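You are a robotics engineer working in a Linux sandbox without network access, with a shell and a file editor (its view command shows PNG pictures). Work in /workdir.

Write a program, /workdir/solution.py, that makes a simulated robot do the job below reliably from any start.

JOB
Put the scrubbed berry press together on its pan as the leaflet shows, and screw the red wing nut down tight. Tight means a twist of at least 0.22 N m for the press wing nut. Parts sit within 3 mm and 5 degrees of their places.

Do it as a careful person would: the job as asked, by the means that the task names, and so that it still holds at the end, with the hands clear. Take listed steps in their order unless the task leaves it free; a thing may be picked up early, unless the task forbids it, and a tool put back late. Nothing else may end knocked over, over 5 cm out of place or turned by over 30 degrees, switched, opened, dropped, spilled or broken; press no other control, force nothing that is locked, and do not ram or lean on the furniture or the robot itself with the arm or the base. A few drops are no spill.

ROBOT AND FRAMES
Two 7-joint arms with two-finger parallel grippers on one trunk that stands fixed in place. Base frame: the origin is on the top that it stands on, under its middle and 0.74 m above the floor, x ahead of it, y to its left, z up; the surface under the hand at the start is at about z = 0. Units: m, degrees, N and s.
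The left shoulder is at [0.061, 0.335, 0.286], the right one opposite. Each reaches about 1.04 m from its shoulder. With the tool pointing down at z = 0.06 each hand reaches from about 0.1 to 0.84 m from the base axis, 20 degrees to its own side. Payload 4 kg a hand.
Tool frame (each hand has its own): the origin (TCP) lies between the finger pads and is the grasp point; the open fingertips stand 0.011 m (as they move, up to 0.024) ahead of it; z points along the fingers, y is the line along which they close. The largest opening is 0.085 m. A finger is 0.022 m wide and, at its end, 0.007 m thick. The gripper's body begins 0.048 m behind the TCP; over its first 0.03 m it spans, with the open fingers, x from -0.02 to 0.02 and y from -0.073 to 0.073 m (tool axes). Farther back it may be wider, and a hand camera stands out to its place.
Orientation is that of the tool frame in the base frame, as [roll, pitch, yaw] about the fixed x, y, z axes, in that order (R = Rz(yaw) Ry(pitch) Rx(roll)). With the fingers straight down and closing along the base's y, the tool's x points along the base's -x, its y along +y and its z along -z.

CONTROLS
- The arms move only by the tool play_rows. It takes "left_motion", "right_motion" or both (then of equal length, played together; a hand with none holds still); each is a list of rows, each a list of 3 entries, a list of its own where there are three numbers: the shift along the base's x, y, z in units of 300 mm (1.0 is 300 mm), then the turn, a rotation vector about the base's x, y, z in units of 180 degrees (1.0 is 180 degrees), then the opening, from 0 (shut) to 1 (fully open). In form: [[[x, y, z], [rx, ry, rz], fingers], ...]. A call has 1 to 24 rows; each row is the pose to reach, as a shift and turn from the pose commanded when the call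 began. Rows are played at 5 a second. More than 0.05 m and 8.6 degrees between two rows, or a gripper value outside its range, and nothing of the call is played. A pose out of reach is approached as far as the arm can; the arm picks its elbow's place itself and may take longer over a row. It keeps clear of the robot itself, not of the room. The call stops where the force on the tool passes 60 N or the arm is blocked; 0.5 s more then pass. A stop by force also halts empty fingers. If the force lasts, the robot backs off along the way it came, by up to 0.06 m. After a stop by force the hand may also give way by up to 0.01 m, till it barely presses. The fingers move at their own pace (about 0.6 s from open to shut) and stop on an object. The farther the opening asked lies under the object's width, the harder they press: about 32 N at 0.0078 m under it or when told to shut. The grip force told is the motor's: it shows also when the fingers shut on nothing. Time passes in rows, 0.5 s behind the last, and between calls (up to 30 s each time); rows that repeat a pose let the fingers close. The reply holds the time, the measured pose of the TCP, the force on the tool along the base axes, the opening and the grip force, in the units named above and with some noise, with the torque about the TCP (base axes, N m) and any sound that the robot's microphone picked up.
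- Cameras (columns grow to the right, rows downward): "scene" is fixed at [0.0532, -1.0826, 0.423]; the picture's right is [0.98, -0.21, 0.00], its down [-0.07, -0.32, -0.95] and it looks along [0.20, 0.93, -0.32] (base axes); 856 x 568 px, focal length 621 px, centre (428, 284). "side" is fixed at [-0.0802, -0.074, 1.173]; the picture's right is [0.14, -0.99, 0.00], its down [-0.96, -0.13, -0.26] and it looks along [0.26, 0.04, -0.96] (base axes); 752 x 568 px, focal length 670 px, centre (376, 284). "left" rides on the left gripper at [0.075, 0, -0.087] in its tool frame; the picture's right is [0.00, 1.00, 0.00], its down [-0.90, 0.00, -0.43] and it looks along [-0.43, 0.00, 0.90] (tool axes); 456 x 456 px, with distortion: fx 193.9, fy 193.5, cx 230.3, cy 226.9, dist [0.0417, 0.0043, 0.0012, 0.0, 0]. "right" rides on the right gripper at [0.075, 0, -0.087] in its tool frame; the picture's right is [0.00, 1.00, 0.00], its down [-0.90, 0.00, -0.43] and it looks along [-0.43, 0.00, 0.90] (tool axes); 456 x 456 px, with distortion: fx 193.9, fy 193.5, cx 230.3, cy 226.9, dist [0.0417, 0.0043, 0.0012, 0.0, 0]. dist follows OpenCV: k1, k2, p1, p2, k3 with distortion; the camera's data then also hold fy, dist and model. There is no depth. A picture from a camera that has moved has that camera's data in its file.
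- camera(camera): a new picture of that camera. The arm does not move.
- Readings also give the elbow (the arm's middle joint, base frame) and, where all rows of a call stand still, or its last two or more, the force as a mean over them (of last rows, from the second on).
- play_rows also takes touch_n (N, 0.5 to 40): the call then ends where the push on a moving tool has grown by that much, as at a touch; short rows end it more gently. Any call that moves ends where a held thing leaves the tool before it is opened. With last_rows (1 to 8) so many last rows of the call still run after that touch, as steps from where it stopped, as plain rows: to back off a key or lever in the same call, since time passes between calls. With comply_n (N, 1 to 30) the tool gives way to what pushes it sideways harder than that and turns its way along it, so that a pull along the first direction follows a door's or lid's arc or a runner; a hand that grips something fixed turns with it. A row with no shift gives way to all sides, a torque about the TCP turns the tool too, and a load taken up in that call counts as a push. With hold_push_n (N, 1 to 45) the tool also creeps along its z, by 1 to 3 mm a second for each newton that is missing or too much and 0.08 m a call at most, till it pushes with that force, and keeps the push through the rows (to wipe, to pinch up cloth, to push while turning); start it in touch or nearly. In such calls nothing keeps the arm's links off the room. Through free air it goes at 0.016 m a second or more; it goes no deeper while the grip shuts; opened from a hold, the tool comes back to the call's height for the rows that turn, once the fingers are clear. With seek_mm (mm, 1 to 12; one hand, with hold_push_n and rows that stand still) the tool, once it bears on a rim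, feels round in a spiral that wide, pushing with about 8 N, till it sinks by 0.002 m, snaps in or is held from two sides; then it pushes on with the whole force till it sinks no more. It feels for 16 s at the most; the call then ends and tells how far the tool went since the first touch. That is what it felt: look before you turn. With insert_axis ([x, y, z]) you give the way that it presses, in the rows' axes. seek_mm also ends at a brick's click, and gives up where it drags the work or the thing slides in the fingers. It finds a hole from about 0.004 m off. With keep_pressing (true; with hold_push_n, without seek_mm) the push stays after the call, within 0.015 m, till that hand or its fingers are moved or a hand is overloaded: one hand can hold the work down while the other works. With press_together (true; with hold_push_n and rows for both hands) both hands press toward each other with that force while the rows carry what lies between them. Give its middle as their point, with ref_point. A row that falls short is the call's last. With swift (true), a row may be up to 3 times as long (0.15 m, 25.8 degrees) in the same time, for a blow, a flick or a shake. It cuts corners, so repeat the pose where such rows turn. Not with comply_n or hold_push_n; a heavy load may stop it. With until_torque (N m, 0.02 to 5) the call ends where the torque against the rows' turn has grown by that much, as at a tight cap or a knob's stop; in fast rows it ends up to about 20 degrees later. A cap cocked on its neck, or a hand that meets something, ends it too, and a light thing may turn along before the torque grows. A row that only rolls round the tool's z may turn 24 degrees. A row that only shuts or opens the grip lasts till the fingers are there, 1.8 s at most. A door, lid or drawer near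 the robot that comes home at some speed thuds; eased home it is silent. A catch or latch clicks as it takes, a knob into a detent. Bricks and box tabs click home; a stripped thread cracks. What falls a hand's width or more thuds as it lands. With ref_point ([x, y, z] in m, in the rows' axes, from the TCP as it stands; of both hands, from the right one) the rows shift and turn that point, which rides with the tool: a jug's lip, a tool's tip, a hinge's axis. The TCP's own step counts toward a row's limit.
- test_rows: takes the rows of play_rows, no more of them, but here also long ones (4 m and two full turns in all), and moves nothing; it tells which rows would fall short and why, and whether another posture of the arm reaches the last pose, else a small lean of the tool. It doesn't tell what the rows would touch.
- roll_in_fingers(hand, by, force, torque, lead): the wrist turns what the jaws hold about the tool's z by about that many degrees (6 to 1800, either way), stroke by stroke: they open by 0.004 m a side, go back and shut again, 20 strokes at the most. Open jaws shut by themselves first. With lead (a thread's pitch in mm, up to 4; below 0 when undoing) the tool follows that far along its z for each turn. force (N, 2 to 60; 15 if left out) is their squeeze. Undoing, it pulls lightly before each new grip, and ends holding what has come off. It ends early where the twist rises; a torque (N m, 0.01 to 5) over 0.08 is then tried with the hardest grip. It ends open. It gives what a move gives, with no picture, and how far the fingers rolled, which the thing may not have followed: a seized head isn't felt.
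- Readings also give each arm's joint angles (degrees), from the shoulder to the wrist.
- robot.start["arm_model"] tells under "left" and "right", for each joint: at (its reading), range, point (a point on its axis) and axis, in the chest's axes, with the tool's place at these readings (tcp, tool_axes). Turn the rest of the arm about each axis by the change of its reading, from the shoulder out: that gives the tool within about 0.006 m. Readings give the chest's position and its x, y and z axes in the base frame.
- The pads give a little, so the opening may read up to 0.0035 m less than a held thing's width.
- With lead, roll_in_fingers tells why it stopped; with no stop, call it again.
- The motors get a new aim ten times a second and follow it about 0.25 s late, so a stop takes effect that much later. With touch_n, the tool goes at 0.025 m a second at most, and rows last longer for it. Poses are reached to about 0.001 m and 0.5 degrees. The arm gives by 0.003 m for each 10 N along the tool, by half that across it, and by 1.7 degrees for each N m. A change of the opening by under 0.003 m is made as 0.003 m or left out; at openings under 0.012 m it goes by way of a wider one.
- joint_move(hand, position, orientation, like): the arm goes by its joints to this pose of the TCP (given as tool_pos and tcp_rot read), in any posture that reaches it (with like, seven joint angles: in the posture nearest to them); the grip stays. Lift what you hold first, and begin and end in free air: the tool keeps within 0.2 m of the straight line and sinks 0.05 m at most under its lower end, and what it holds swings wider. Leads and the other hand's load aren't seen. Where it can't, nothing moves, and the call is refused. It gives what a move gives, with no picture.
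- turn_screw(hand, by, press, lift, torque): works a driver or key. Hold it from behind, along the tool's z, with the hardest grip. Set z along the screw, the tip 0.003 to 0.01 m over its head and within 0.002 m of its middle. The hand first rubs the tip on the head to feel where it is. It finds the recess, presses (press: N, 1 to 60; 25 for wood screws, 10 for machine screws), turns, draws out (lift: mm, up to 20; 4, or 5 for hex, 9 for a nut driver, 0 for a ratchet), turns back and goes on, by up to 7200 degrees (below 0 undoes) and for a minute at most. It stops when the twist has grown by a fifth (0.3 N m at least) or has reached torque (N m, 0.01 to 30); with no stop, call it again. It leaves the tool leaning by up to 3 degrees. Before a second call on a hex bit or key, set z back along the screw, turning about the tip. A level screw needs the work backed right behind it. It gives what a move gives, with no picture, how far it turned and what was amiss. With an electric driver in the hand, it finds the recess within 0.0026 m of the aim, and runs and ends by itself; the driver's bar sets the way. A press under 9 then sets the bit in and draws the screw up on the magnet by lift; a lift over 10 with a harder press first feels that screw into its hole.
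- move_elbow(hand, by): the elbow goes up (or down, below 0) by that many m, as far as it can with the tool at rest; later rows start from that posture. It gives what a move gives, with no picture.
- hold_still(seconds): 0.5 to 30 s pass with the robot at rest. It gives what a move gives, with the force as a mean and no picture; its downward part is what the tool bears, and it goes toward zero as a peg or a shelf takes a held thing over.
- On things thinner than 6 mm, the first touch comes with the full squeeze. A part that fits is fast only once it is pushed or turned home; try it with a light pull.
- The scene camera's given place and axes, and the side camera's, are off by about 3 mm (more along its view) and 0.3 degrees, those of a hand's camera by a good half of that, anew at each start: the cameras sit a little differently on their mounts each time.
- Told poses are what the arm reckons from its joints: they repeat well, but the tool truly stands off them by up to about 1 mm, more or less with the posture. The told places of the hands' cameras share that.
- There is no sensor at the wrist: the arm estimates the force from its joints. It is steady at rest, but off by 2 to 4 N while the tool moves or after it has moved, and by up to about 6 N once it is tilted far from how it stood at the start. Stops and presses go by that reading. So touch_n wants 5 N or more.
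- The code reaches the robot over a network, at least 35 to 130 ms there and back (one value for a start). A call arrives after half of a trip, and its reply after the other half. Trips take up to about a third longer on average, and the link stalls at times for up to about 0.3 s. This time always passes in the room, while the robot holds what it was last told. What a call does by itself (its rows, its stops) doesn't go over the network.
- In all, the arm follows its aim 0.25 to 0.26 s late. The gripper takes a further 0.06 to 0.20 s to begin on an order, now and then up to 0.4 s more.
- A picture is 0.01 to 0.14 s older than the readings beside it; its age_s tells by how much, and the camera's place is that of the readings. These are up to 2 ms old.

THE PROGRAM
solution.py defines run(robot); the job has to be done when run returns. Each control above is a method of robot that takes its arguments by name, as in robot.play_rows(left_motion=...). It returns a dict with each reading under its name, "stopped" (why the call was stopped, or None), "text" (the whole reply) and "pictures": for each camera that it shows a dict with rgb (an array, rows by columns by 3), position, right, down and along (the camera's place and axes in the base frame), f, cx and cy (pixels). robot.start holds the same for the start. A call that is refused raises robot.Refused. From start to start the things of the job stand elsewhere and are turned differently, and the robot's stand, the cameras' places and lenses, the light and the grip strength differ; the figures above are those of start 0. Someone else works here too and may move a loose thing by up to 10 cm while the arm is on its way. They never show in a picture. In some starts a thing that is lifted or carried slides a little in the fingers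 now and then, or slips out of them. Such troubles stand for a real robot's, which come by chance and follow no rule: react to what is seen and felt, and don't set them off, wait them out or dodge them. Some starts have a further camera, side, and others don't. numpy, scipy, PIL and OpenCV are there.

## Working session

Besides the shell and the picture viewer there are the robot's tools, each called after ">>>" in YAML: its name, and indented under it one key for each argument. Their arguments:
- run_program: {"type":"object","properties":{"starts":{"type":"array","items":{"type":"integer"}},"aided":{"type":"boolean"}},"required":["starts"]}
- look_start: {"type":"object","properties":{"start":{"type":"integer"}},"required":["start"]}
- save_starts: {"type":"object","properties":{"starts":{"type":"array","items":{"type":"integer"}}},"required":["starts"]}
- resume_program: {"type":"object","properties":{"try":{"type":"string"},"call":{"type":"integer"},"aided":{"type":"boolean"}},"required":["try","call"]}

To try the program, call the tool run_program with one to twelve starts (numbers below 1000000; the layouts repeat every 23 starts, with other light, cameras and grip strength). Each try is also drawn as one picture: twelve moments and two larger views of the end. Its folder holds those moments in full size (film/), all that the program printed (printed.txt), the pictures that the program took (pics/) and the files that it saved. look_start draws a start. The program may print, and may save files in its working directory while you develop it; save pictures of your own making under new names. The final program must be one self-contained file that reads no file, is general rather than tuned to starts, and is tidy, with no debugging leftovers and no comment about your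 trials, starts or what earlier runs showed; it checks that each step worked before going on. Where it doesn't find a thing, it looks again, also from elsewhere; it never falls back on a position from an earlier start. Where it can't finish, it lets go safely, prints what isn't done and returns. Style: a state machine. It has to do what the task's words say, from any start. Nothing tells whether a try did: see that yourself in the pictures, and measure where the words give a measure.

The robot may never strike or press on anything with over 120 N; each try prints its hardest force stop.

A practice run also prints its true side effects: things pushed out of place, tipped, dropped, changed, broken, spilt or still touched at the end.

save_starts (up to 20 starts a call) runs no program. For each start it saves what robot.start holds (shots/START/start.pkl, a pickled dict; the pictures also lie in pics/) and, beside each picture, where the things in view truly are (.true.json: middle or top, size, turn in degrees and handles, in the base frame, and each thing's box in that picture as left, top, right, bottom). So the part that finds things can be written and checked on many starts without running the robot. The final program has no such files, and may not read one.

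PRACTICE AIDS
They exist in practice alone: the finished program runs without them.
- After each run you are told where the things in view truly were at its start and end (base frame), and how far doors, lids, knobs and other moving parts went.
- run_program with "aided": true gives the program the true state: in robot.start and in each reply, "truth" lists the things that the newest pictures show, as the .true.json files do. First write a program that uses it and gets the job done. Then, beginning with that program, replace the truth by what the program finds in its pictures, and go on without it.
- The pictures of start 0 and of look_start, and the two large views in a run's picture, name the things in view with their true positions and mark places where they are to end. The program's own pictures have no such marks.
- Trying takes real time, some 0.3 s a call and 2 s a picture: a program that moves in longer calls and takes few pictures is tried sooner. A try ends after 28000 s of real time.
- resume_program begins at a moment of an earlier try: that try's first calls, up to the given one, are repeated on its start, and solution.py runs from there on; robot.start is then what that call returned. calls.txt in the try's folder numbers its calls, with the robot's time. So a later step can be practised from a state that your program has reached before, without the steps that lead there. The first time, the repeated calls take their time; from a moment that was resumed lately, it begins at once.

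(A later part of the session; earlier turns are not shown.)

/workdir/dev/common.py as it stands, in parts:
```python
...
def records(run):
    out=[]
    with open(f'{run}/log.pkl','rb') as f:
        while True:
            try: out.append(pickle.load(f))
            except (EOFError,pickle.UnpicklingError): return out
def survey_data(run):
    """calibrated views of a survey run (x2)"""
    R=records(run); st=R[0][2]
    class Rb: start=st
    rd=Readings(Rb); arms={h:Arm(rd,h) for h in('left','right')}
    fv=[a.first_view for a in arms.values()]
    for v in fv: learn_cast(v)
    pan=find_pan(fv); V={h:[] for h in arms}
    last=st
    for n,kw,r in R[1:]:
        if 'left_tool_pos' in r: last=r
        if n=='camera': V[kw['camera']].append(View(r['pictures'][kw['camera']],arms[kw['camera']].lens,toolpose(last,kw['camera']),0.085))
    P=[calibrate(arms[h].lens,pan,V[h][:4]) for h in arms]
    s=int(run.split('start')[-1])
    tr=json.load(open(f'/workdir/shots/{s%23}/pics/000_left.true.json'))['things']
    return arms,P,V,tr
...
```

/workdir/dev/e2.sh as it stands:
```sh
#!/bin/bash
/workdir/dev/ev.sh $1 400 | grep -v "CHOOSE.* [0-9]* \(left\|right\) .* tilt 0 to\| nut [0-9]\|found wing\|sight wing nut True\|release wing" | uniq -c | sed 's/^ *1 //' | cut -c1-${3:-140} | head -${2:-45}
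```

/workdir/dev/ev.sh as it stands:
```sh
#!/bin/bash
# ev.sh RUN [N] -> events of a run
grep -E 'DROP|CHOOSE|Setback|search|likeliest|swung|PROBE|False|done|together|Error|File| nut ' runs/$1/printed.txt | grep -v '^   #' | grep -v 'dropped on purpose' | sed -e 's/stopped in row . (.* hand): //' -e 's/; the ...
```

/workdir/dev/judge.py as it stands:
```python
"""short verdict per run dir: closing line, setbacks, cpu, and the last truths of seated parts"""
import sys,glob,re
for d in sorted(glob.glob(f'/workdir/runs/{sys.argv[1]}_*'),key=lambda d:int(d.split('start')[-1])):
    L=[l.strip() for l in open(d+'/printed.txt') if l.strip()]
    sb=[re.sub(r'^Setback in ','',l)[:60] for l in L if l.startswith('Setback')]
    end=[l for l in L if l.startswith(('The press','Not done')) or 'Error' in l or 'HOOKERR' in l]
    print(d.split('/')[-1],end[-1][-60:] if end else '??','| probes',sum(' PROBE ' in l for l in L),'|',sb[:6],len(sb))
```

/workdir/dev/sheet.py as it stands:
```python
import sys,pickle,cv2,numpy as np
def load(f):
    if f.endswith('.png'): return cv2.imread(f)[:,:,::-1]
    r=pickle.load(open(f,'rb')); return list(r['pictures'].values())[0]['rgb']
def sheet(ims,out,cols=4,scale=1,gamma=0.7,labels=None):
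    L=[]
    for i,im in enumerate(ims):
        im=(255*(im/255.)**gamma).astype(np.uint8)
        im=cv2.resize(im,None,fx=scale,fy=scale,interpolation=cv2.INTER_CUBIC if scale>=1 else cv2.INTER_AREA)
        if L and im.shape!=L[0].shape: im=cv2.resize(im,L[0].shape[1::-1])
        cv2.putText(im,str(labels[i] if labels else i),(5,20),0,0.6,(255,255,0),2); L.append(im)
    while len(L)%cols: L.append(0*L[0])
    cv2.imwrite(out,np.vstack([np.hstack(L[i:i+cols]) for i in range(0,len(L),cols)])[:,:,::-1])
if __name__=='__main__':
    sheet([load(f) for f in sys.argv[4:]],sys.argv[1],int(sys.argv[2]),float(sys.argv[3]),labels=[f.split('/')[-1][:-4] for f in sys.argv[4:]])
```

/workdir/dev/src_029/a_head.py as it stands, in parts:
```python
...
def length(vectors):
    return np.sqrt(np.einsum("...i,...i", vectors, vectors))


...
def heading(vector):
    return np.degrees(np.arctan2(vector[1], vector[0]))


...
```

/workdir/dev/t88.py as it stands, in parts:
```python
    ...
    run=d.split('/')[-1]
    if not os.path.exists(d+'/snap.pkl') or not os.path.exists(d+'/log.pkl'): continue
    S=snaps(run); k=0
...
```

>>> run_program:
  starts: [62,63,64,65,66,67,68,69,70,71,72,73]
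  aided: true

```text
start 62: the program ran to its end; ended at 1779 s after 919 calls; force stops 0; side effects: none; picture: runs/031_start62/film.png
truly, at the start (base frame, m): outlet strainer middle [0.199, -0.389, 0.018], turned -59.0 degrees; drain plate middle [0.29, -0.287, 0.01], turned -130.0 degrees; wooden press plate middle [0.323, -0.484, 0.015], turned -106.0 degrees; spacer block middle [0.167, -0.035, 0.011], turned 117.0 degrees; spacer block middle [0.494, -0.276, 0.011], turned 50.0 degrees; spacer block middle [0.113, -0.124, 0.011], turned 123.0 degrees; thrust collar middle [0.459, -0.188, 0.005], turned -48.0 degrees; oak stave middle [0.184, 0.231, 0.054], turned -90.0 degrees; oak stave middle [0.23, 0.231, 0.054], turned -90.0 degrees; oak stave middle [0.276, 0.231, 0.054], turned -90.0 degrees; oak stave middle [0.322, 0.231, 0.054], turned -90.0 degrees; oak stave middle [0.183, 0.165, 0.054], turned -90.0 degrees; oak stave middle [0.229, 0.165, 0.054], turned -90.0 degrees; oak stave middle [0.275, 0.165, 0.054], turned -90.0 degrees; oak stave middle [0.321, 0.165, 0.054], turned -90.0 degrees; basket hoop middle [0.251, 0.387, 0.022], turned -177.0 degrees
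truly, at the end (base frame, m): outlet strainer middle [0.224, -0.025, 0.061], turned 60.0 degrees; drain plate middle [0.315, -0.025, 0.065], turned -146.0 degrees; wooden press plate middle [0.314, -0.025, 0.074], turned 179.0 degrees; spacer block middle [0.315, -0.025, 0.144], turned 102.0 degrees; spacer block middle [0.315, -0.025, 0.122], turned 110.0 degrees; spacer block middle [0.315, -0.025, 0.1], turned 167.0 degrees; thrust collar middle [0.316, -0.025, 0.16], turned -3.0 degrees; oak stave middle [0.276, 0.014, 0.103], turned -135.0 degrees; oak stave middle [0.371, -0.025, 0.103], turned -90.0 degrees; oak stave middle [0.354, 0.015, 0.103], turned -45.0 degrees; oak stave middle [0.315, 0.031, 0.103], turned 0.0 degrees; oak stave middle [0.315, -0.081, 0.103], turned -180.0 degrees; oak stave middle [0.259, -0.025, 0.103], turned -90.0 degrees; oak stave middle [0.275, -0.065, 0.103], turned -45.0 degrees; oak stave middle [0.355, -0.065, 0.103], turned -135.0 degrees; basket hoop middle [0.315, -0.025, 0.155], turned -90.0 degrees

start 63: the program ran to its end; ended at 1244 s after 653 calls; force stops 0; side effects: none; picture: runs/031_start63/film.png
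truly, at the start (base frame, m): outlet strainer middle [0.144, 0.12, 0.018], turned 149.0 degrees; drain plate middle [0.127, -0.001, 0.01], turned 16.0 degrees; wooden press plate middle [0.136, -0.209, 0.015], turned 61.0 degrees; spacer block middle [0.277, -0.006, 0.011], turned -7.0 degrees; spacer block middle [0.419, -0.002, 0.011], turned -92.0 degrees; spacer block middle [0.281, -0.112, 0.011], turned 170.0 degrees; thrust collar middle [0.398, -0.181, 0.005], turned -76.0 degrees; oak stave middle [0.298, 0.409, 0.054], turned -82.0 degrees; oak stave middle [0.344, 0.415, 0.054], turned -82.0 degrees; oak stave middle [0.389, 0.422, 0.054], turned -82.0 degrees; oak stave middle [0.435, 0.428, 0.054], turned -82.0 degrees; oak stave middle [0.307, 0.344, 0.054], turned -82.0 degrees; oak stave middle [0.353, 0.35, 0.054], turned -82.0 degrees; oak stave middle [0.398, 0.356, 0.054], turned -82.0 degrees; oak stave middle [0.444, 0.362, 0.054], turned -82.0 degrees; basket hoop middle [0.327, 0.584, 0.022], turned -179.0 degrees
truly, at the end (base frame, m): outlet strainer middle [0.225, 0.175, 0.061], turned -16.0 degrees; drain plate middle [0.315, 0.175, 0.065], turned -11.0 degrees; wooden press plate middle [0.315, 0.175, 0.074], turned 1.0 degrees; spacer block middle [0.315, 0.175, 0.122], turned -8.0 degrees; spacer block middle [0.314, 0.175, 0.1], turned -91.0 degrees; spacer block middle [0.315, 0.175, 0.144], turned 141.0 degrees; thrust collar middle [0.315, 0.175, 0.16], turned -121.0 degrees; oak stave middle [0.276, 0.215, 0.103], turned -135.0 degrees; oak stave middle [0.315, 0.231, 0.103], turned 180.0 degrees; oak stave middle [0.354, 0.214, 0.103], turned 135.0 degrees; oak stave middle [0.315, 0.119, 0.103], turned 180.0 degrees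; oak stave middle [0.259, 0.175, 0.103], turned -90.0 degrees; oak stave middle [0.275, 0.135, 0.103], turned -45.0 degrees; oak stave middle [0.371, 0.175, 0.103], turned -90.0 degrees; oak stave middle [0.355, 0.135, 0.103], turned -135.0 degrees; basket hoop middle [0.316, 0.175, 0.155], turned 90.0 degrees

start 64: the program ran to its end; ended at 1455 s after 753 calls; force stops 0; side effects: none; picture: runs/031_start64/film.png
truly, at the start (base frame, m): outlet strainer middle [0.315, -0.276, 0.018], turned 106.0 degrees; drain plate middle [0.125, 0.042, 0.01], turned -4.0 degrees; wooden press plate middle [0.408, -0.441, 0.015], turned 78.0 degrees; spacer block middle [0.386, -0.213, 0.011], turned 56.0 degrees; spacer block middle [0.22, -0.216, 0.011], turned -31.0 degrees; spacer block middle [0.54, -0.314, 0.011], turned 43.0 degrees; thrust collar middle [0.515, -0.433, 0.005], turned -20.0 degrees; oak stave middle [0.286, 0.24, 0.054], turned -89.0 degrees; oak stave middle [0.332, 0.241, 0.054], turned -89.0 degrees; oak stave middle [0.378, 0.242, 0.054], turned -89.0 degrees; oak stave middle [0.424, 0.243, 0.054], turned -89.0 degrees; oak stave middle [0.288, 0.174, 0.054], turned -89.0 degrees; oak stave middle [0.334, 0.175, 0.054], turned -89.0 degrees; oak stave middle [0.38, 0.176, 0.054], turned -89.0 degrees; oak stave middle [0.426, 0.177, 0.054], turned -89.0 degrees; basket hoop middle [0.474, 0.396, 0.022], turned -30.0 degrees
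truly, at the end (base frame, m): outlet strainer middle [0.224, -0.025, 0.061], turned -59.0 degrees; drain plate middle [0.314, -0.024, 0.065], turned -15.0 degrees; wooden press plate middle [0.314, -0.024, 0.074], turned 140.0 degrees; spacer block middle [0.314, -0.025, 0.1], turned 81.0 degrees; spacer block middle [0.314, -0.025, 0.122], turned -60.0 degrees; spacer block middle [0.315, -0.025, 0.144], turned 58.0 degrees; thrust collar middle [0.314, -0.025, 0.16], turned 56.0 degrees; oak stave middle [0.371, -0.025, 0.103], turned -90.0 degrees; oak stave middle [0.275, 0.015, 0.103], turned -135.0 degrees; oak stave middle [0.315, 0.031, 0.103], turned 0.0 degrees; oak stave middle [0.355, 0.014, 0.103], turned -45.0 degrees; oak stave middle [0.259, -0.025, 0.103], turned -90.0 degrees; oak stave middle [0.275, -0.065, 0.103], turned -45.0 degrees; oak stave middle [0.315, -0.081, 0.103], turned -180.0 degrees; oak stave middle [0.355, -0.065, 0.103], turned 45.0 degrees; basket hoop middle [0.315, -0.026, 0.155], turned -90.0 degrees

start 65: the program ran to its end; ended at 1574 s after 825 calls; force stops 0; side effects: none; picture: runs/031_start65/film.png
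truly, at the start (base frame, m): outlet strainer middle [0.198, 0.075, 0.018], turned -39.0 degrees; drain plate middle [0.089, -0.121, 0.01], turned 27.0 degrees; wooden press plate middle [0.227, -0.278, 0.015], turned -161.0 degrees; spacer block middle [0.626, -0.143, 0.011], turned 163.0 degrees; spacer block middle [0.493, 0.006, 0.011], turned 169.0 degrees; spacer block middle [0.128, 0.168, 0.011], turned 176.0 degrees; thrust collar middle [0.41, -0.187, 0.005], turned -94.0 degrees; oak stave middle [0.189, 0.444, 0.054], turned -91.0 degrees; oak stave middle [0.235, 0.443, 0.054], turned -91.0 degrees; oak stave middle [0.281, 0.442, 0.054], turned -91.0 degrees; oak stave middle [0.327, 0.441, 0.054], turned -91.0 degrees; oak stave middle [0.188, 0.378, 0.054], turned -91.0 degrees; oak stave middle [0.234, 0.377, 0.054], turned -91.0 degrees; oak stave middle [0.28, 0.376, 0.054], turned -91.0 degrees; oak stave middle [0.326, 0.375, 0.054], turned -91.0 degrees; basket hoop middle [0.274, 0.598, 0.022], turned -79.0 degrees
truly, at the end (base frame, m): outlet strainer middle [0.225, 0.176, 0.061], turned -39.0 degrees; drain plate middle [0.314, 0.176, 0.065], turned -48.0 degrees; wooden press plate middle [0.315, 0.176, 0.074], turned -176.0 degrees; spacer block middle [0.314, 0.175, 0.144], turned -131.0 degrees; spacer block middle [0.315, 0.175, 0.1], turned -162.0 degrees; spacer block middle [0.316, 0.175, 0.122], turned 161.0 degrees; thrust collar middle [0.315, 0.175, 0.16], turned -139.0 degrees; oak stave middle [0.315, 0.231, 0.103], turned 180.0 degrees; oak stave middle [0.355, 0.214, 0.103], turned 135.0 degrees; oak stave middle [0.371, 0.174, 0.103], turned -90.0 degrees; oak stave middle [0.355, 0.135, 0.103], turned -135.0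 degrees; oak stave middle [0.276, 0.214, 0.103], turned -135.0 degrees; oak stave middle [0.259, 0.175, 0.103], turned -90.0 degrees; oak stave middle [0.276, 0.135, 0.103], turned -45.0 degrees; oak stave middle [0.315, 0.119, 0.103], turned 0.0 degrees; basket hoop middle [0.316, 0.174, 0.155], turned 90.0 degrees

start 66: the program ran to its end; ended at 1266 s after 656 calls; force stops 0; side effects: none; picture: runs/031_start66/film.png
truly, at the start (base frame, m): outlet strainer middle [0.256, -0.198, 0.018], turned 45.0 degrees; drain plate middle [0.149, -0.038, 0.01], turned -16.0 degrees; wooden press plate middle [0.162, -0.182, 0.015], turned -162.0 degrees; spacer block middle [0.28, -0.032, 0.011], turned 119.0 degrees; spacer block middle [0.427, -0.004, 0.011], turned 65.0 degrees; spacer block middle [0.387, -0.215, 0.011], turned 126.0 degrees; thrust collar middle [0.53, -0.123, 0.005], turned 131.0 degrees; oak stave middle [0.272, 0.402, 0.054], turned -94.0 degrees; oak stave middle [0.317, 0.399, 0.054], turned -94.0 degrees; oak stave middle [0.363, 0.396, 0.054], turned -94.0 degrees; oak stave middle [0.409, 0.392, 0.054], turned -94.0 degrees; oak stave middle [0.267, 0.336, 0.054], turned -94.0 degrees; oak stave middle [0.313, 0.333, 0.054], turned -94.0 degrees; oak stave middle [0.359, 0.33, 0.054], turned -94.0 degrees; oak stave middle [0.405, 0.327, 0.054], turned -94.0 degrees; basket hoop middle [0.418, 0.62, 0.022], turned -35.0 degrees
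truly, at the end (base frame, m): outlet strainer middle [0.225, 0.175, 0.061], turned -149.0 degrees; drain plate middle [0.315, 0.175, 0.065], turned -61.0 degrees; wooden press plate middle [0.315, 0.175, 0.074], turned 153.0 degrees; spacer block middle [0.315, 0.175, 0.122], turned 105.0 degrees; spacer block middle [0.315, 0.176, 0.1], turned 62.0 degrees; spacer block middle [0.315, 0.175, 0.144], turned 141.0 degrees; thrust collar middle [0.315, 0.175, 0.16], turned 176.0 degrees; oak stave middle [0.371, 0.175, 0.103], turned -90.0 degrees; oak stave middle [0.276, 0.215, 0.103], turned -135.0 degrees; oak stave middle [0.355, 0.215, 0.103], turned -45.0 degrees; oak stave middle [0.316, 0.231, 0.103], turned 180.0 degrees; oak stave middle [0.259, 0.175, 0.103], turned -90.0 degrees; oak stave middle [0.355, 0.135, 0.103], turned -135.0 degrees; oak stave middle [0.275, 0.135, 0.103], turned -45.0 degrees; oak stave middle [0.315, 0.119, 0.103], turned 0.0 degrees; basket hoop middle [0.316, 0.175, 0.155], turned -90.0 degrees

start 67: the program ran to its end; ended at 1364 s after 715 calls; force stops 0; side effects: none; picture: runs/031_start67/film.png
truly, at the start (base frame, m): outlet strainer middle [0.107, 0.034, 0.018], turned 107.0 degrees; drain plate middle [0.357, -0.386, 0.01], turned 130.0 degrees; wooden press plate middle [0.163, -0.216, 0.015], turned -157.0 degrees; spacer block middle [0.206, -0.418, 0.011], turned -140.0 degrees; spacer block middle [0.605, -0.365, 0.011], turned -148.0 degrees; spacer block middle [0.152, -0.081, 0.011], turned 28.0 degrees; thrust collar middle [0.356, -0.21, 0.005], turned 109.0 degrees; oak stave middle [0.282, 0.314, 0.054], turned -86.0 degrees; oak stave middle [0.328, 0.318, 0.054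], turned -86.0 degrees; oak stave middle [0.374, 0.321, 0.054], turned -86.0 degrees; oak stave middle [0.42, 0.325, 0.054], turned -86.0 degrees; oak stave middle [0.287, 0.248, 0.054], turned -86.0 degrees; oak stave middle [0.333, 0.252, 0.054], turned -86.0 degrees; oak stave middle [0.379, 0.255, 0.054], turned -86.0 degrees; oak stave middle [0.425, 0.259, 0.054], turned -86.0 degrees; basket hoop middle [0.425, 0.46, 0.022], turned -161.0 degrees
truly, at the end (base frame, m): outlet strainer middle [0.225, 0.025, 0.061], turned -88.0 degrees; drain plate middle [0.315, 0.025, 0.065], turned 170.0 degrees; wooden press plate middle [0.315, 0.025, 0.074], turned 140.0 degrees; spacer block middle [0.315, 0.025, 0.122], turned -124.0 degrees; spacer block middle [0.314, 0.026, 0.1], turned -87.0 degrees; spacer block middle [0.314, 0.025, 0.144], turned -48.0 degrees; thrust collar middle [0.315, 0.025, 0.16], turned 153.0 degrees; oak stave middle [0.275, 0.064, 0.103], turned 45.0 degrees; oak stave middle [0.315, 0.081, 0.103], turned 0.0 degrees; oak stave middle [0.355, 0.064, 0.103], turned 135.0 degrees; oak stave middle [0.355, -0.015, 0.103], turned -135.0 degrees; oak stave middle [0.259, 0.025, 0.103], turned -90.0 degrees; oak stave middle [0.276, -0.015, 0.103], turned -45.0 degrees; oak stave middle [0.371, 0.025, 0.103], turned -90.0 degrees; oak stave middle [0.315, -0.031, 0.103], turned 0.0 degrees; basket hoop middle [0.316, 0.025, 0.155], turned 90.0 degrees

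start 68: the program ran to its end; ended at 907 s after 485 calls; force stops 0; side effects: none; picture: runs/031_start68/film.png
truly, at the start (base frame, m): outlet strainer middle [0.456, -0.147, 0.018], turned -159.0 degrees; drain plate middle [0.158, -0.241, 0.01], turned 89.0 degrees; wooden press plate middle [0.176, -0.472, 0.015], turned -118.0 degrees; spacer block middle [0.333, -0.435, 0.011], turned -159.0 degrees; spacer block middle [0.213, -0.339, 0.011], turned -119.0 degrees; spacer block middle [0.386, -0.219, 0.011], turned -174.0 degrees; thrust collar middle [0.339, -0.323, 0.005], turned -115.0 degrees; oak stave middle [0.135, 0.111, 0.054], turned -66.0 degrees; oak stave middle [0.177, 0.129, 0.054], turned -66.0 degrees; oak stave middle [0.219, 0.148, 0.054], turned -66.0 degrees; oak stave middle [0.261, 0.166, 0.054], turned -66.0 degrees; oak stave middle [0.161, 0.05, 0.054], turned -66.0 degrees; oak stave middle [0.203, 0.069, 0.054], turned -66.0 degrees; oak stave middle [0.245, 0.087, 0.054], turned -66.0 degrees; oak stave middle [0.288, 0.105, 0.054], turned -66.0 degrees; basket hoop middle [0.372, 0.341, 0.022], turned -11.0 degrees
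truly, at the end (base frame, m): outlet strainer middle [0.405, -0.127, 0.018], turned -165.0 degrees; drain plate middle [0.158, -0.241, 0.01], turned 89.0 degrees; wooden press plate middle [0.176, -0.472, 0.015], turned -118.0 degrees; spacer block middle [0.333, -0.435, 0.011], turned -159.0 degrees; spacer block middle [0.213, -0.339, 0.011], turned -119.0 degrees; spacer block middle [0.386, -0.219, 0.011], turned -174.0 degrees; thrust collar middle [0.339, -0.323, 0.005], turned -115.0 degrees; oak stave middle [0.135, 0.111, 0.054], turned -66.0 degrees; oak stave middle [0.177, 0.129, 0.054], turned -66.0 degrees; oak stave middle [0.219, 0.148, 0.054], turned -66.0 degrees; oak stave middle [0.261, 0.166, 0.054], turned -66.0 degrees; oak stave middle [0.161, 0.05, 0.054], turned -66.0 degrees; oak stave middle [0.203, 0.069, 0.054], turned -66.0 degrees; oak stave middle [0.245, 0.087, 0.054], turned -66.0 degrees; oak stave middle [0.288, 0.105, 0.054], turned -66.0 degrees; basket hoop middle [0.372, 0.341, 0.022], turned -11.0 degrees

start 69: the program ran to its end; ended at 1423 s after 704 calls; force stops 0; side effects: none; picture: runs/031_start69/film.png
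truly, at the start (base frame, m): outlet strainer middle [0.116, -0.115, 0.018], turned -11.0 degrees; drain plate middle [0.23, -0.389, 0.01], turned -20.0 degrees; wooden press plate middle [0.192, -0.564, 0.015], turned 39.0 degrees; spacer block middle [0.468, -0.235, 0.011], turned -9.0 degrees; spacer block middle [0.437, -0.318, 0.011], turned -116.0 degrees; spacer block middle [0.349, -0.556, 0.011], turned -2.0 degrees; thrust collar middle [0.143, -0.203, 0.005], turned 23.0 degrees; oak stave middle [0.197, 0.141, 0.054], turned -98.0 degrees; oak stave middle [0.243, 0.135, 0.054], turned -98.0 degrees; oak stave middle [0.288, 0.128, 0.054], turned -98.0 degrees; oak stave middle [0.334, 0.122, 0.054], turned -98.0 degrees; oak stave middle [0.188, 0.076, 0.054], turned -98.0 degrees; oak stave middle [0.234, 0.069, 0.054], turned -98.0 degrees; oak stave middle [0.279, 0.063, 0.054], turned -98.0 degrees; oak stave middle [0.325, 0.057, 0.054], turned -98.0 degrees; basket hoop middle [0.286, 0.307, 0.022], turned -79.0 degrees
truly, at the end (base frame, m): outlet strainer middle [0.225, -0.125, 0.061], turned 169.0 degrees; drain plate middle [0.314, -0.125, 0.065], turned -37.0 degrees; wooden press plate middle [0.315, -0.126, 0.074], turned -7.0 degrees; spacer block middle [0.314, -0.126, 0.122], turned 21.0 degrees; spacer block middle [0.315, -0.124, 0.1], turned -161.0 degrees; spacer block middle [0.315, -0.125, 0.144], turned 88.0 degrees; thrust collar middle [0.316, -0.125, 0.16], turned 33.0 degrees; oak stave middle [0.315, -0.069, 0.103], turned 180.0 degrees; oak stave middle [0.371, -0.125, 0.103], turned -90.0 degrees; oak stave middle [0.259, -0.125, 0.103], turned -90.0 degrees; oak stave middle [0.354, -0.086, 0.103], turned -45.0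 degrees; oak stave middle [0.354, -0.165, 0.103], turned 45.0 degrees; oak stave middle [0.275, -0.085, 0.103], turned -135.0 degrees; oak stave middle [0.315, -0.181, 0.103], turned -180.0 degrees; oak stave middle [0.275, -0.164, 0.103], turned -45.0 degrees; basket hoop middle [0.316, -0.124, 0.155], turned 90.0 degrees

start 70: the program ran to its end; ended at 1240 s after 656 calls; force stops 0; side effects: none; picture: runs/031_start70/film.png
truly, at the start (base frame, m): outlet strainer middle [0.199, -0.27, 0.018], turned 151.0 degrees; drain plate middle [0.257, -0.413, 0.01], turned -34.0 degrees; wooden press plate middle [0.227, -0.573, 0.015], turned -120.0 degrees; spacer block middle [0.497, -0.352, 0.011], turned 105.0 degrees; spacer block middle [0.441, -0.19, 0.011], turned -91.0 degrees; spacer block middle [0.332, -0.292, 0.011], turned 60.0 degrees; thrust collar middle [0.581, -0.35, 0.005], turned -69.0 degrees; oak stave middle [0.124, 0.108, 0.054], turned -91.0 degrees; oak stave middle [0.17, 0.107, 0.054], turned -91.0 degrees; oak stave middle [0.216, 0.107, 0.054], turned -91.0 degrees; oak stave middle [0.262, 0.106, 0.054], turned -91.0 degrees; oak stave middle [0.123, 0.042, 0.054], turned -91.0 degrees; oak stave middle [0.169, 0.041, 0.054], turned -91.0 degrees; oak stave middle [0.215, 0.041, 0.054], turned -91.0 degrees; oak stave middle [0.261, 0.04, 0.054], turned -91.0 degrees; basket hoop middle [0.367, 0.343, 0.022], turned -69.0 degrees
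truly, at the end (base frame, m): outlet strainer middle [0.226, -0.124, 0.061], turned -77.0 degrees; drain plate middle [0.315, -0.125, 0.065], turned -47.0 degrees; wooden press plate middle [0.315, -0.124, 0.074], turned -30.0 degrees; spacer block middle [0.315, -0.125, 0.1], turned 120.0 degrees; spacer block middle [0.315, -0.125, 0.144], turned -63.0 degrees; spacer block middle [0.314, -0.125, 0.122], turned 75.0 degrees; thrust collar middle [0.314, -0.125, 0.16], turned 7.0 degrees; oak stave middle [0.355, -0.164, 0.103], turned -135.0 degrees; oak stave middle [0.354, -0.085, 0.103], turned -45.0 degrees; oak stave middle [0.371, -0.125, 0.103], turned -90.0 degrees; oak stave middle [0.315, -0.069, 0.103], turned -180.0 degrees; oak stave middle [0.276, -0.085, 0.103], turned -135.0 degrees; oak stave middle [0.275, -0.165, 0.103], turned 135.0 degrees; oak stave middle [0.315, -0.181, 0.103], turned 180.0 degrees; oak stave middle [0.259, -0.125, 0.103], turned 90.0 degrees; basket hoop middle [0.314, -0.125, 0.155], turned 90.0 degrees

start 71: the program ran to its end; ended at 1550 s after 796 calls; force stops 0; side effects: none; picture: runs/031_start71/film.png
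truly, at the start (base frame, m): outlet strainer middle [0.128, 0.281, 0.018], turned 106.0 degrees; drain plate middle [0.203, -0.095, 0.01], turned -122.0 degrees; wooden press plate middle [0.3, -0.234, 0.015], turned -75.0 degrees; spacer block middle [0.142, 0.027, 0.011], turned -55.0 degrees; spacer block middle [0.321, -0.111, 0.011], turned -97.0 degrees; spacer block middle [0.337, 0.007, 0.011], turned -22.0 degrees; thrust collar middle [0.13, -0.217, 0.005], turned 25.0 degrees; oak stave middle [0.312, 0.389, 0.054], turned -89.0 degrees; oak stave middle [0.358, 0.389, 0.054], turned -89.0 degrees; oak stave middle [0.403, 0.39, 0.054], turned -89.0 degrees; oak stave middle [0.449, 0.391, 0.054], turned -89.0 degrees; oak stave middle [0.312, 0.323, 0.054], turned -89.0 degrees; oak stave middle [0.358, 0.323, 0.054], turned -89.0 degrees; oak stave middle [0.404, 0.324, 0.054], turned -89.0 degrees; oak stave middle [0.45, 0.325, 0.054], turned -89.0 degrees; basket hoop middle [0.345, 0.598, 0.022], turned 132.0 degrees
truly, at the end (base frame, m): outlet strainer middle [0.225, 0.175, 0.061], turned -8.0 degrees; drain plate middle [0.315, 0.175, 0.065], turned -137.0 degrees; wooden press plate middle [0.315, 0.175, 0.074], turned -75.0 degrees; spacer block middle [0.315, 0.175, 0.144], turned -135.0 degrees; spacer block middle [0.315, 0.176, 0.122], turned -98.0 degrees; spacer block middle [0.315, 0.176, 0.1], turned -22.0 degrees; thrust collar middle [0.314, 0.175, 0.16], turned 63.0 degrees; oak stave middle [0.276, 0.215, 0.103], turned -135.0 degrees; oak stave middle [0.316, 0.231, 0.103], turned -180.0 degrees; oak stave middle [0.371, 0.175, 0.103], turned -90.0 degrees; oak stave middle [0.355, 0.135, 0.103], turned -135.0 degrees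; oak stave middle [0.315, 0.119, 0.103], turned 180.0 degrees; oak stave middle [0.259, 0.175, 0.103], turned -90.0 degrees; oak stave middle [0.276, 0.135, 0.103], turned -45.0 degrees; oak stave middle [0.355, 0.214, 0.103], turned 135.0 degrees; basket hoop middle [0.316, 0.175, 0.155], turned 90.0 degrees

start 72: the program ran to its end; ended at 1406 s after 747 calls; force stops 0; side effects: none; picture: runs/031_start72/film.png
truly, at the start (base frame, m): outlet strainer middle [0.439, -0.308, 0.018], turned 55.0 degrees; drain plate middle [0.152, -0.012, 0.01], turned 16.0 degrees; wooden press plate middle [0.274, -0.279, 0.015], turned 176.0 degrees; spacer block middle [0.447, -0.162, 0.011], turned -21.0 degrees; spacer block middle [0.104, -0.127, 0.011], turned 95.0 degrees; spacer block middle [0.345, -0.518, 0.011], turned -53.0 degrees; thrust collar middle [0.194, -0.165, 0.005], turned 70.0 degrees; oak stave middle [0.327, 0.184, 0.054], turned -76.0 degrees; oak stave middle [0.372, 0.195, 0.054], turned -76.0 degrees; oak stave middle [0.417, 0.205, 0.054], turned -76.0 degrees; oak stave middle [0.461, 0.216, 0.054], turned -76.0 degrees; oak stave middle [0.343, 0.12, 0.054], turned -76.0 degrees; oak stave middle [0.387, 0.13, 0.054], turned -76.0 degrees; oak stave middle [0.432, 0.141, 0.054], turned -76.0 degrees; oak stave middle [0.477, 0.152, 0.054], turned -76.0 degrees; basket hoop middle [0.31, 0.385, 0.022], turned -127.0 degrees
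truly, at the end (base frame, m): outlet strainer middle [0.225, -0.074, 0.061], turned 11.0 degrees; drain plate middle [0.314, -0.075, 0.065], turned -14.0 degrees; wooden press plate middle [0.315, -0.075, 0.074], turned -168.0 degrees; spacer block middle [0.314, -0.075, 0.1], turned 9.0 degrees; spacer block middle [0.315, -0.074, 0.144], turned -11.0 degrees; spacer block middle [0.315, -0.074, 0.122], turned 21.0 degrees; thrust collar middle [0.315, -0.075, 0.16], turned 101.0 degrees; oak stave middle [0.371, -0.075, 0.103], turned -90.0 degrees; oak stave middle [0.315, -0.131, 0.103], turned 0.0 degrees; oak stave middle [0.275, -0.114, 0.103], turned -45.0 degrees; oak stave middle [0.276, -0.036, 0.103], turned -135.0 degrees; oak stave middle [0.259, -0.075, 0.103], turned -90.0 degrees; oak stave middle [0.355, -0.114, 0.103], turned -135.0 degrees; oak stave middle [0.354, -0.035, 0.103], turned -45.0 degrees; oak stave middle [0.315, -0.019, 0.103], turned 0.0 degrees; basket hoop middle [0.316, -0.075, 0.155], turned 90.0 degrees

start 73: the program ran to its end; ended at 1813 s after 841 calls; force stops 0; side effects: none; picture: runs/031_start73/film.png
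truly, at the start (base frame, m): outlet strainer middle [0.279, -0.146, 0.018], turned 86.0 degrees; drain plate middle [0.117, -0.125, 0.01], turned 106.0 degrees; wooden press plate middle [0.377, -0.184, 0.015], turned -141.0 degrees; spacer block middle [0.473, 0.007, 0.011], turned 174.0 degrees; spacer block middle [0.095, 0.064, 0.011], turned 90.0 degrees; spacer block middle [0.652, -0.041, 0.011], turned -65.0 degrees; thrust collar middle [0.276, -0.002, 0.005], turned 159.0 degrees; oak stave middle [0.351, 0.402, 0.054], turned -122.0 degrees; oak stave middle [0.39, 0.377, 0.054], turned -122.0 degrees; oak stave middle [0.429, 0.353, 0.054], turned -122.0 degrees; oak stave middle [0.468, 0.328, 0.054], turned -122.0 degrees; oak stave middle [0.316, 0.346, 0.054], turned -122.0 degrees; oak stave middle [0.355, 0.322, 0.054], turned -122.0 degrees; oak stave middle [0.394, 0.297, 0.054], turned -122.0 degrees; oak stave middle [0.433, 0.273, 0.054], turned -122.0 degrees; basket hoop middle [0.202, 0.58, 0.022], turned -35.0 degrees
truly, at the end (base frame, m): outlet strainer middle [0.225, 0.174, 0.061], turned -139.0 degrees; drain plate middle [0.315, 0.175, 0.065], turned 48.0 degrees; wooden press plate middle [0.315, 0.175, 0.074], turned -127.0 degrees; spacer block middle [0.315, 0.175, 0.1], turned -168.0 degrees; spacer block middle [0.316, 0.175, 0.144], turned 67.0 degrees; spacer block middle [0.315, 0.176, 0.122], turned -5.0 degrees; thrust collar middle [0.314, 0.175, 0.16], turned 177.0 degrees; oak stave middle [0.276, 0.215, 0.103], turned -135.0 degrees; oak stave middle [0.315, 0.231, 0.103], turned -180.0 degrees; oak stave middle [0.355, 0.214, 0.103], turned 135.0 degrees; oak stave middle [0.371, 0.175, 0.103], turned -90.0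 degrees; oak stave middle [0.315, 0.119, 0.103], turned -180.0 degrees; oak stave middle [0.259, 0.175, 0.103], turned -90.0 degrees; oak stave middle [0.276, 0.135, 0.103], turned -45.0 degrees; oak stave middle [0.354, 0.135, 0.103], turned -135.0 degrees; basket hoop middle [0.315, 0.175, 0.155], turned -90.0 degrees
```

```bash
cd /workdir; python3 dev/judge.py 031; dev/e2.sh 031_start68 40
```

```text
031_start62 ess is put together. Its wing nut is down and took 0.61 N m. | probes 0 | ['approach: the spacer is not where it was'] 1
031_start63 ess is put together. Its wing nut is down and took 0.98 N m. | probes 0 | ['approach: the wing nut is not where it was'] 1
031_start64 ess is put together. Its wing nut is down and took 1.10 N m. | probes 0 | ['grasp: stopped in row 5 (right hand): the held thing left th', 'carry: stopped (right hand): the held thing left the tool; t'] 2
031_start65 ess is put together. Its wing nut is down and took 1.11 N m. | probes 1 | ['approach: the strainer is not where it was', 'carry: stopped (right hand): the held thing left the tool; t'] 2
031_start66 ess is put together. Its wing nut is down and took 0.72 N m. | probes 1 | ['check: the stave is not seen in its place'] 1
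031_start67 ess is put together. Its wing nut is down and took 1.31 N m. | probes 3 | ['grasp: stopped in row 6 (right hand): the held thing left th', 'grasp: stopped in row 5 (right hand): the held thing left th'] 2
031_start68 , 3 x spacer, 8 x stave, 1 x hoop, 1 x collar, 1 x wing nut. | probes 0 | ['approach: the strainer is not where it was', 'search: the strainer was not found', 'search: the strainer was not found', 'search: the strainer was not found', 'search: the strainer was not found', 'search: the strainer was not found'] 14
031_start69 ess is put together. Its wing nut is down and took 0.94 N m. | probes 2 | ['grasp: stopped in row 4 (right hand): the held thing left th', 'grasp: stopped in row 5 (right hand): the held thing left th'] 2
031_start70 ess is put together. Its wing nut is down and took 0.76 N m. | probes 0 | [] 0
031_start71 ess is put together. Its wing nut is down and took 0.49 N m. | probes 0 | ['approach: the strainer is not where it was', 'grasp: stopped in row 5 (right hand): the held thing left th', 'carry: stopped (left hand): the held thing left the tool; th', 'grasp: stopped in row 5 (left hand): the held thing left the', 'grasp: stopped in row 7 (left hand): the held thing left the', 'grasp: stopped in row 4 (right hand): the held thing left th'] 6
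031_start72 ess is put together. Its wing nut is down and took 1.38 N m. | probes 0 | [] 0
031_start73 ess is put together. Its wing nut is down and took 1.48 N m. | probes 0 | ['check: the stave is not seen in its place', 'check: the stave is not seen in its place', 'carry: stopped (left hand): the held thing left the tool; th', 'approach: the hoop is not where it was', 'approach: the hoop is not where it was', 'approach: the hoop is not where it was'] 10
@43 sight strainer False [0.01, 64.0] [0.0, 0.0]
Setback in approach: the strainer is not where it was
@62 likeliest [(0.01, 149, 0)]
Setback in search: the strainer was not found
@101 likeliest [(0.03, 149, 0)]
Setback in search: the strainer was not found
@137 likeliest [(0.03, 39, 0)]
Setback in search: the strainer was not found
@157 likeliest [(0.02, 147, 0)]
Setback in search: the strainer was not found
@197 likeliest [(0.04, 78, 0)]
Setback in search: the strainer was not found
@237 likeliest [(0.01, 150, 0)]
Setback in search: the strainer was not found
@256 likeliest [(0.04, 148, 0)]
Setback in search: the strainer was not found
@296 likeliest [(-0.01, 48, 0)]
Setback in search: the strainer was not found
@332 likeliest [(0.03, 104, 0)]
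Setback in search: the strainer was not found
@353 likeliest [(0.02, 149, 0)]
Setback in search: the strainer was not found
@393 likeliest [(0.01, 158, 0)]
Setback in search: the strainer was not found
@444 likeliest [(0.25, 16, 0)]
Setback in search: the strainer was not found
@462 likeliest [(0.03, 148, 0)]
Setback in search: the strainer was not found
Not done. Not in place: 1 x strainer, 1 x drain plate, 1 x press plate, 3 x spacer, 8 x stave, 1 x hoop, 1 x collar, 1 x wing nut.
```

```bash
cd /workdir && dev/e2.sh 031_start73 40 150; echo; dev/e2.sh 031_start66 10; echo; dev/e2.sh 031_start71 40 130; cd dev; cat > t91.py <<'E'
"""mover events"""
from common import *
for d in sorted(glob.glob('/workdir/runs/0[23]*')):
    if not os.path.exists(d+'/log.pkl') or not any('not where' in l for l in open(d+'/printed.txt')): continue
    s=int(d.split('start')[-1]); S=json.load(open(f'/workdir/shots/{s%23}/pics/000_left.true.json'))['things']
    lines=[l for l in open(d+'/printed.txt') if not l.startswith('   ')]
    sn=pickle.load(open(d+'/snap.pkl','rb')) if os.path.exists(d+'/snap.pkl') else None
    if not sn: continue
    pan=sn['pan'][:2,3]
    for i,l in enumerate(lines):
        if 'not where' in l and 'stave' not in l:
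            ch=[x for x in lines[:i] if 'CHOOSE' in x][-1]; a=np.array(eval(ch[ch.index('['):ch.index(']')+1]))/1e3
            se=next((x for x in lines[i:] if ' search ' in x and x[0]=='@'),None)
            if not se: print(d[-11:],l.strip(),'never found'); break
            b=np.array(eval(se[se.index('['):se.index(']')+1]))[:2]/1e3
            if length(b-a)>.01: print(d[-11:],l[25:-22],'r %.3f -> %.3f'%(length(a-pan),length(b-pan)),'by %.3f'%length(b-a),'dir',round(heading(b-a)))
E
python3 t91.py
```

```text
Setback in check: the stave is not seen in its place
@232 likeliest [(0.69, 512, 0), (0.34, 385, 25), (0.33, 454, 30), (0.32, 399, 131), (0.3, 561, 0)]
@232 search stave [259.4, 174.9, 102.7] tilt 0 err [0.4, -0.1, -0.3] tilt 0
Setback in check: the stave is not seen in its place
@267 likeliest [(0.8, 388, 0), (0.66, 460, 1), (0.61, 408, 1), (0.43, 464, 1), (0.36, 395, 13)]
@267 search stave [276.1, 135.2, 102.6] tilt 0 err [0.1, 0.2, -0.4] tilt 0
Setback in carry: stopped (left hand): the held thing left the tool
@458 likeliest [(0.58, 1357, 0), (0.25, 904, 0), (0.17, 814, 6), (0.17, 761, 7), (0.15, 822, 6)]
@458 likeliest [(0.8, 1518, 13), (0.8, 1517, 13), (0.79, 1472, 11), (0.72, 1349, 5), (0.66, 1384, 4)]
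@458 search hoop [291.8, 375.7, 22.0] tilt 0 err [2.8, -0.3, -14.0] tilt 13
@465 sight hoop False [0.45, 307.0] [0.0, 0.0] err [2.8, -0.3, -14.0] tilt 13
Setback in approach: the hoop is not where it was
@482 likeliest [(0.58, 1366, 0), (0.55, 1400, 0), (0.22, 818, 9), (0.18, 900, 0), (0.18, 853, 6)]
@482 likeliest [(0.76, 1467, 13), (0.76, 1465, 13), (0.76, 1464, 13), (0.76, 1451, 13), (0.75, 1413, 10)]
@482 search hoop [292.1, 377.0, 22.0] tilt 0 err [3.1, 1.0, -14.0] tilt 13
@493 sight hoop False [0.44, 440.0] [0.0, 0.0] err [7.9, 3.8, -14.0] tilt 13
Setback in approach: the hoop is not where it was
@502 likeliest [(0.57, 1332, 0), (0.15, 715, 6), (0.15, 707, 5), (0.14, 752, 0), (0.14, 716, 6)]
@502 likeliest [(0.7, 1458, 13), (0.7, 1457, 13), (0.7, 1457, 12), (0.7, 1449, 13), (0.64, 1373, 4)]
@502 search hoop [291.9, 376.4, 22.0] tilt 0 err [2.9, 0.4, -14.0] tilt 13
@505 sight hoop False [0.42, 463.0] [0.0, 0.0] err [2.9, 0.4, -14.0] tilt 13
Setback in approach: the hoop is not where it was
@514 likeliest [(0.62, 1378, 0), (0.58, 1375, 0), (0.19, 701, 7), (0.19, 691, 7), (0.18, 680, 6)]
@514 likeliest [(0.72, 1448, 12), (0.71, 1486, 13), (0.71, 1483, 13), (0.71, 1461, 13), (0.7, 1481, 11)]
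@514 search hoop [292.0, 376.9, 22.0] tilt 0 err [3.0, 0.9, -14.0] tilt 13
@531 sight hoop False [0.41, 369.0] [0.0, 0.0] err [2.3, -1.4, -14.0] tilt 13
Setback in approach: the hoop is not where it was
@546 likeliest [(0.54, 1364, 0), (0.54, 1353, 0), (0.24, 685, 6), (0.24, 675, 5), (0.24, 616, 10)]
@546 likeliest [(0.78, 1481, 13), (0.78, 1480, 13), (0.78, 1479, 13), (0.78, 1456, 12), (0.68, 1381, 4)]
@546 search hoop [291.4, 375.9, 22.0] tilt 0 err [2.4, -0.1, -14.0] tilt 13
Setback in grasp: the hoop is not between the fingers
@580 likeliest [(0.3, 630, 8), (0.3, 604, 9), (0.24, 688, 7), (0.23, 669, 7), (0.22, 708, 1)]
Setback in search: the hoop was not found
@610 likeliest [(0.82, 1352, 0), (0.22, 152, 1), (0.15, 207, 0), (0.15, 187, 7), (0.14, 180, 10)]
@610 likeliest [(0.82, 1368, 1), (0.82, 1367, 1), (0.82, 1366, 0), (0.82, 1352, 0), (0.54, 1387, 2)]
@610 search hoop [475.9, 474.9, 22.0] tilt 0 err [-0.1, -0.1, 0.0] tilt 0
@636 likeliest [(0.78, 376, 0), (0.64, 369, 7), (0.61, 361, 6), (0.56, 402, 8), (0.51, 407, 8)]
Setback in grasp: the held thing left the tool
@656 likeliest [(0.94, 336, 0), (0.93, 336, 0)]
@656 search collar [273.9, -2.7, 4.2] tilt 0 err [-0.1, -0.7, -0.8] tilt 0

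Setback in check: the stave is not seen in its place
@233 likeliest [(0.71, 519, 0), (0.38, 458, 53), (0.35, 546, 38), (0.35, 496, 42), (0.34, 546, 38)]
@233 search stave [259.8, 175.3, 102.5] tilt 0 err [0.8, 0.3, -0.5] tilt 0
@311 PROBE 0.1631
@460 likeliest [(0.8, 374, 0), (0.7, 360, 7), (0.65, 397, 7), (0.6, 395, 7), (0.59, 343, 8)]
The press is put together. Its wing nut is down and took 0.72 N m.

@44 sight strainer False [0.0, 64.0] [0.0, 0.0]
Setback in approach: the strainer is not where it was
@59 likeliest [(0.49, 110, 0), (0.05, 112, 0)]
@59 search strainer [92.7, 235.8, 16.5] tilt 0 err [-0.3, 0.8, -1.5] tilt 0
Setback in grasp: the held thing left the tool
@199 likeliest [(0.85, 473, 0), (0.85, 472, 0)]
@199 search spacer [142.8, 27.8, 11.0] tilt 0 err [0.8, 0.8, 0.0] tilt 0
@495 likeliest [(0.76, 371, 0), (0.62, 376, 8), (0.56, 401, 9), (0.56, 390, 8), (0.56, 369, 7)]
Setback in carry: stopped (left hand): the held thing left the tool
@516 likeliest [(0.91, 335, 0), (0.0, 0, 0)]
@516 search collar [196.3, -164.7, 5.0] tilt 0 err [0.3, 0.3, 0.0] tilt 0
Setback in grasp: the held thing left the tool
@536 likeliest [(0.93, 336, 0)]
@536 search collar [201.9, -171.2, 5.0] tilt 0 err [-0.1, -0.2, 0.0] tilt 0
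Setback in grasp: the held thing left the tool
@559 likeliest [(0.91, 355, 0), (0.04, 334, 0)]
@559 search collar [233.6, -209.0, 5.0] tilt 0 err [-0.4, -0.0, 0.0] tilt 180
Setback in grasp: the held thing left the tool
@612 likeliest [(0.76, 636, 0)]
@612 search wing nut [466.0, -120.7, 15.7] tilt 0
The press is put together. Its wing nut is down and took 0.49 N m.
023_start19 colla r 0.370 -> 0.456 by 0.087 dir -56
/023_start2 straine r 0.215 -> 0.255 by 0.066 dir -149
023_start35 space r 0.155 -> 0.219 by 0.064 dir -36
/023_start6 wing nu r 0.352 -> 0.442 by 0.091 dir -72
/024_start0 wing nu r 0.329 -> 0.287 by 0.088 dir 179
024_start19 wing nu r 0.252 -> 0.192 by 0.095 dir 147
/025_start0 wing nu r 0.337 -> 0.372 by 0.046 dir -97
025_start12 wing nu r 0.234 -> 0.311 by 0.077 dir -72
/025_start6 wing nu r 0.519 -> 0.503 by 0.093 dir -166
026_start37 press plat r 0.427 -> 0.397 by 0.080 dir 154
026_start38 space r 0.479 -> 0.417 by 0.063 dir 86
026_start39 space r 0.224 -> 0.175 by 0.078 dir -16
026_start41 space r 0.366 -> 0.342 by 0.067 dir -168
026_start42 straine r 0.164 -> 0.154 by 0.010 dir 47
026_start47 space r 0.167 -> 0.236 by 0.070 dir -93
028_start42 straine r 0.164 -> 0.186 by 0.050 dir 149
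028_start49 drain plat r 0.174 -> 0.120 by 0.089 dir -60
028_start51 hoo r 0.487 -> 0.523 by 0.100 dir 177
028_start53 space r 0.218 -> 0.276 by 0.089 dir 80
028_start54 straine r 0.170 -> 0.238 by 0.080 dir -170
028_start54 straine r 0.252 -> 0.239 by 0.016 dir 4
028_start54 straine r 0.253 -> 0.238 by 0.017 dir 8
031_start62 space r 0.309 -> 0.339 by 0.093 dir -134
031_start63 wing nu r 0.347 -> 0.398 by 0.055 dir -20
031_start65 straine r 0.164 -> 0.154 by 0.011 dir 42
031_start68 Setback in approach: the strainer is not where it was never found
031_start71 straine r 0.216 -> 0.231 by 0.057 dir -128
```

```bash
cd /workdir/dev; cat > t92.py <<'E'
"""natural slips: where the tool was"""
import glob,re,json,numpy as np,pickle,os
for d in sorted(glob.glob('/workdir/runs/01[689]*')+glob.glob('/workdir/runs/02[0-9]*')+glob.glob('/workdir/runs/031*')):
    if not os.path.exists(d+'/printed.txt'): continue
    L=open(d+'/printed.txt').read().split('\n'); s=int(d.split('start')[-1])
    what=None; t0=None; p0=None
    pany=None
    if os.path.exists(d+'/snap.pkl'):
        try: pany=pickle.load(open(d+'/snap.pkl','rb'))['pan'][:2,3]
        except Exception: pass
    for i,l in enumerate(L):
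        if 'CHOOSE' in l: what=' '.join(l.split()[2:4]); t0=None
        m=re.match(r'   #(\d+) ([\d.]+)s\S* (\S+) (\S) .*?\[([-\d., e]+)\] \[[-\d., e]+\] F .* w ([\d.]+) ([\d.]+)',l)
        if m and what:
            if t0 is None and float(m[7])>10: t0=float(m[2]); p0=np.array(eval(m[5]))
            if 'left the tool' in l and t0:
                p=np.array(eval(m[5])); print(d[-11:],what[:12].ljust(12),m[3],'dt %.1f'%(float(m[2])-t0),'z %.3f'%p[2],'moved %.2f'%np.linalg.norm((p-p0)[:2]),'r pan %.2f'%np.linalg.norm(p[:2]-pany) if pany is not None else '')
E
python3 t92.py | awk '{ if ($0 ~ /play_/ && $0 ~ /moved 0.0[0-4]/) n++; else print } END {print n, "near the pick"}'; python3 t92.py | grep play_ | sed 's/.* z \([0-9.]*\) .*/\1/' | sort -n | tr '\n' ' '
```

```text
/016_start0 stave ASIDE  play_ dt 14.9 z 0.119 moved 0.08 
016_start13 drain plate  play_ dt 3.3 z 0.198 moved 0.07 
019_start30 press plate  play_ dt 3.6 z 0.252 moved 0.08 r pan 0.36
023_start19 press plate  joint dt 5.2 z 0.317 moved 0.13 r pan 0.35
024_start19 wing nut     play_ dt 14.4 z 0.072 moved 0.20 r pan 0.34
/025_start0 wing nut     play_ dt 8.2 z 0.071 moved 0.12 r pan 0.49
025_start35 wing nut     joint dt 11.6 z 0.357 moved 0.03 r pan 0.30
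026_start37 wing nut     play_ dt 26.5 z 0.458 moved 0.41 r pan 0.58
028_start37 hoop 14      joint dt 4.9 z 0.295 moved 0.18 r pan 0.36
028_start51 hoop 14      joint dt 7.0 z 0.311 moved 0.09 r pan 0.42
029_start46 stave ASIDE  play_ dt 11.7 z 0.206 moved 0.45 r pan 0.50
029_start46 stave 9      play_ dt 21.4 z 0.193 moved 0.28 r pan 0.06
031_start64 spacer 3     joint dt 5.3 z 0.311 moved 0.14 r pan 0.24
031_start65 spacer 4     joint dt 5.9 z 0.311 moved 0.33 r pan 0.13
031_start71 collar 15    joint dt 5.2 z 0.310 moved 0.08 r pan 0.36
031_start73 hoop 14      joint dt 8.5 z 0.303 moved 0.31 r pan 0.23
45 near the pick
0.063 0.063 0.063 0.064 0.065 0.066 0.067 0.069 0.070 0.071 0.072 0.072 0.072 0.072 0.076 0.080 0.093 0.119 0.119 0.136 0.138 0.144 0.147 0.147 0.147 0.148 0.148 0.148 0.149 0.177 0.181 0.187 0.190 0.191 0.193 0.196 0.197 0.198 0.205 0.206 0.213 0.216 0.222 0.241 0.241 0.252 0.260 0.293 0.301 0.308 0.309 0.311 0.458 
```

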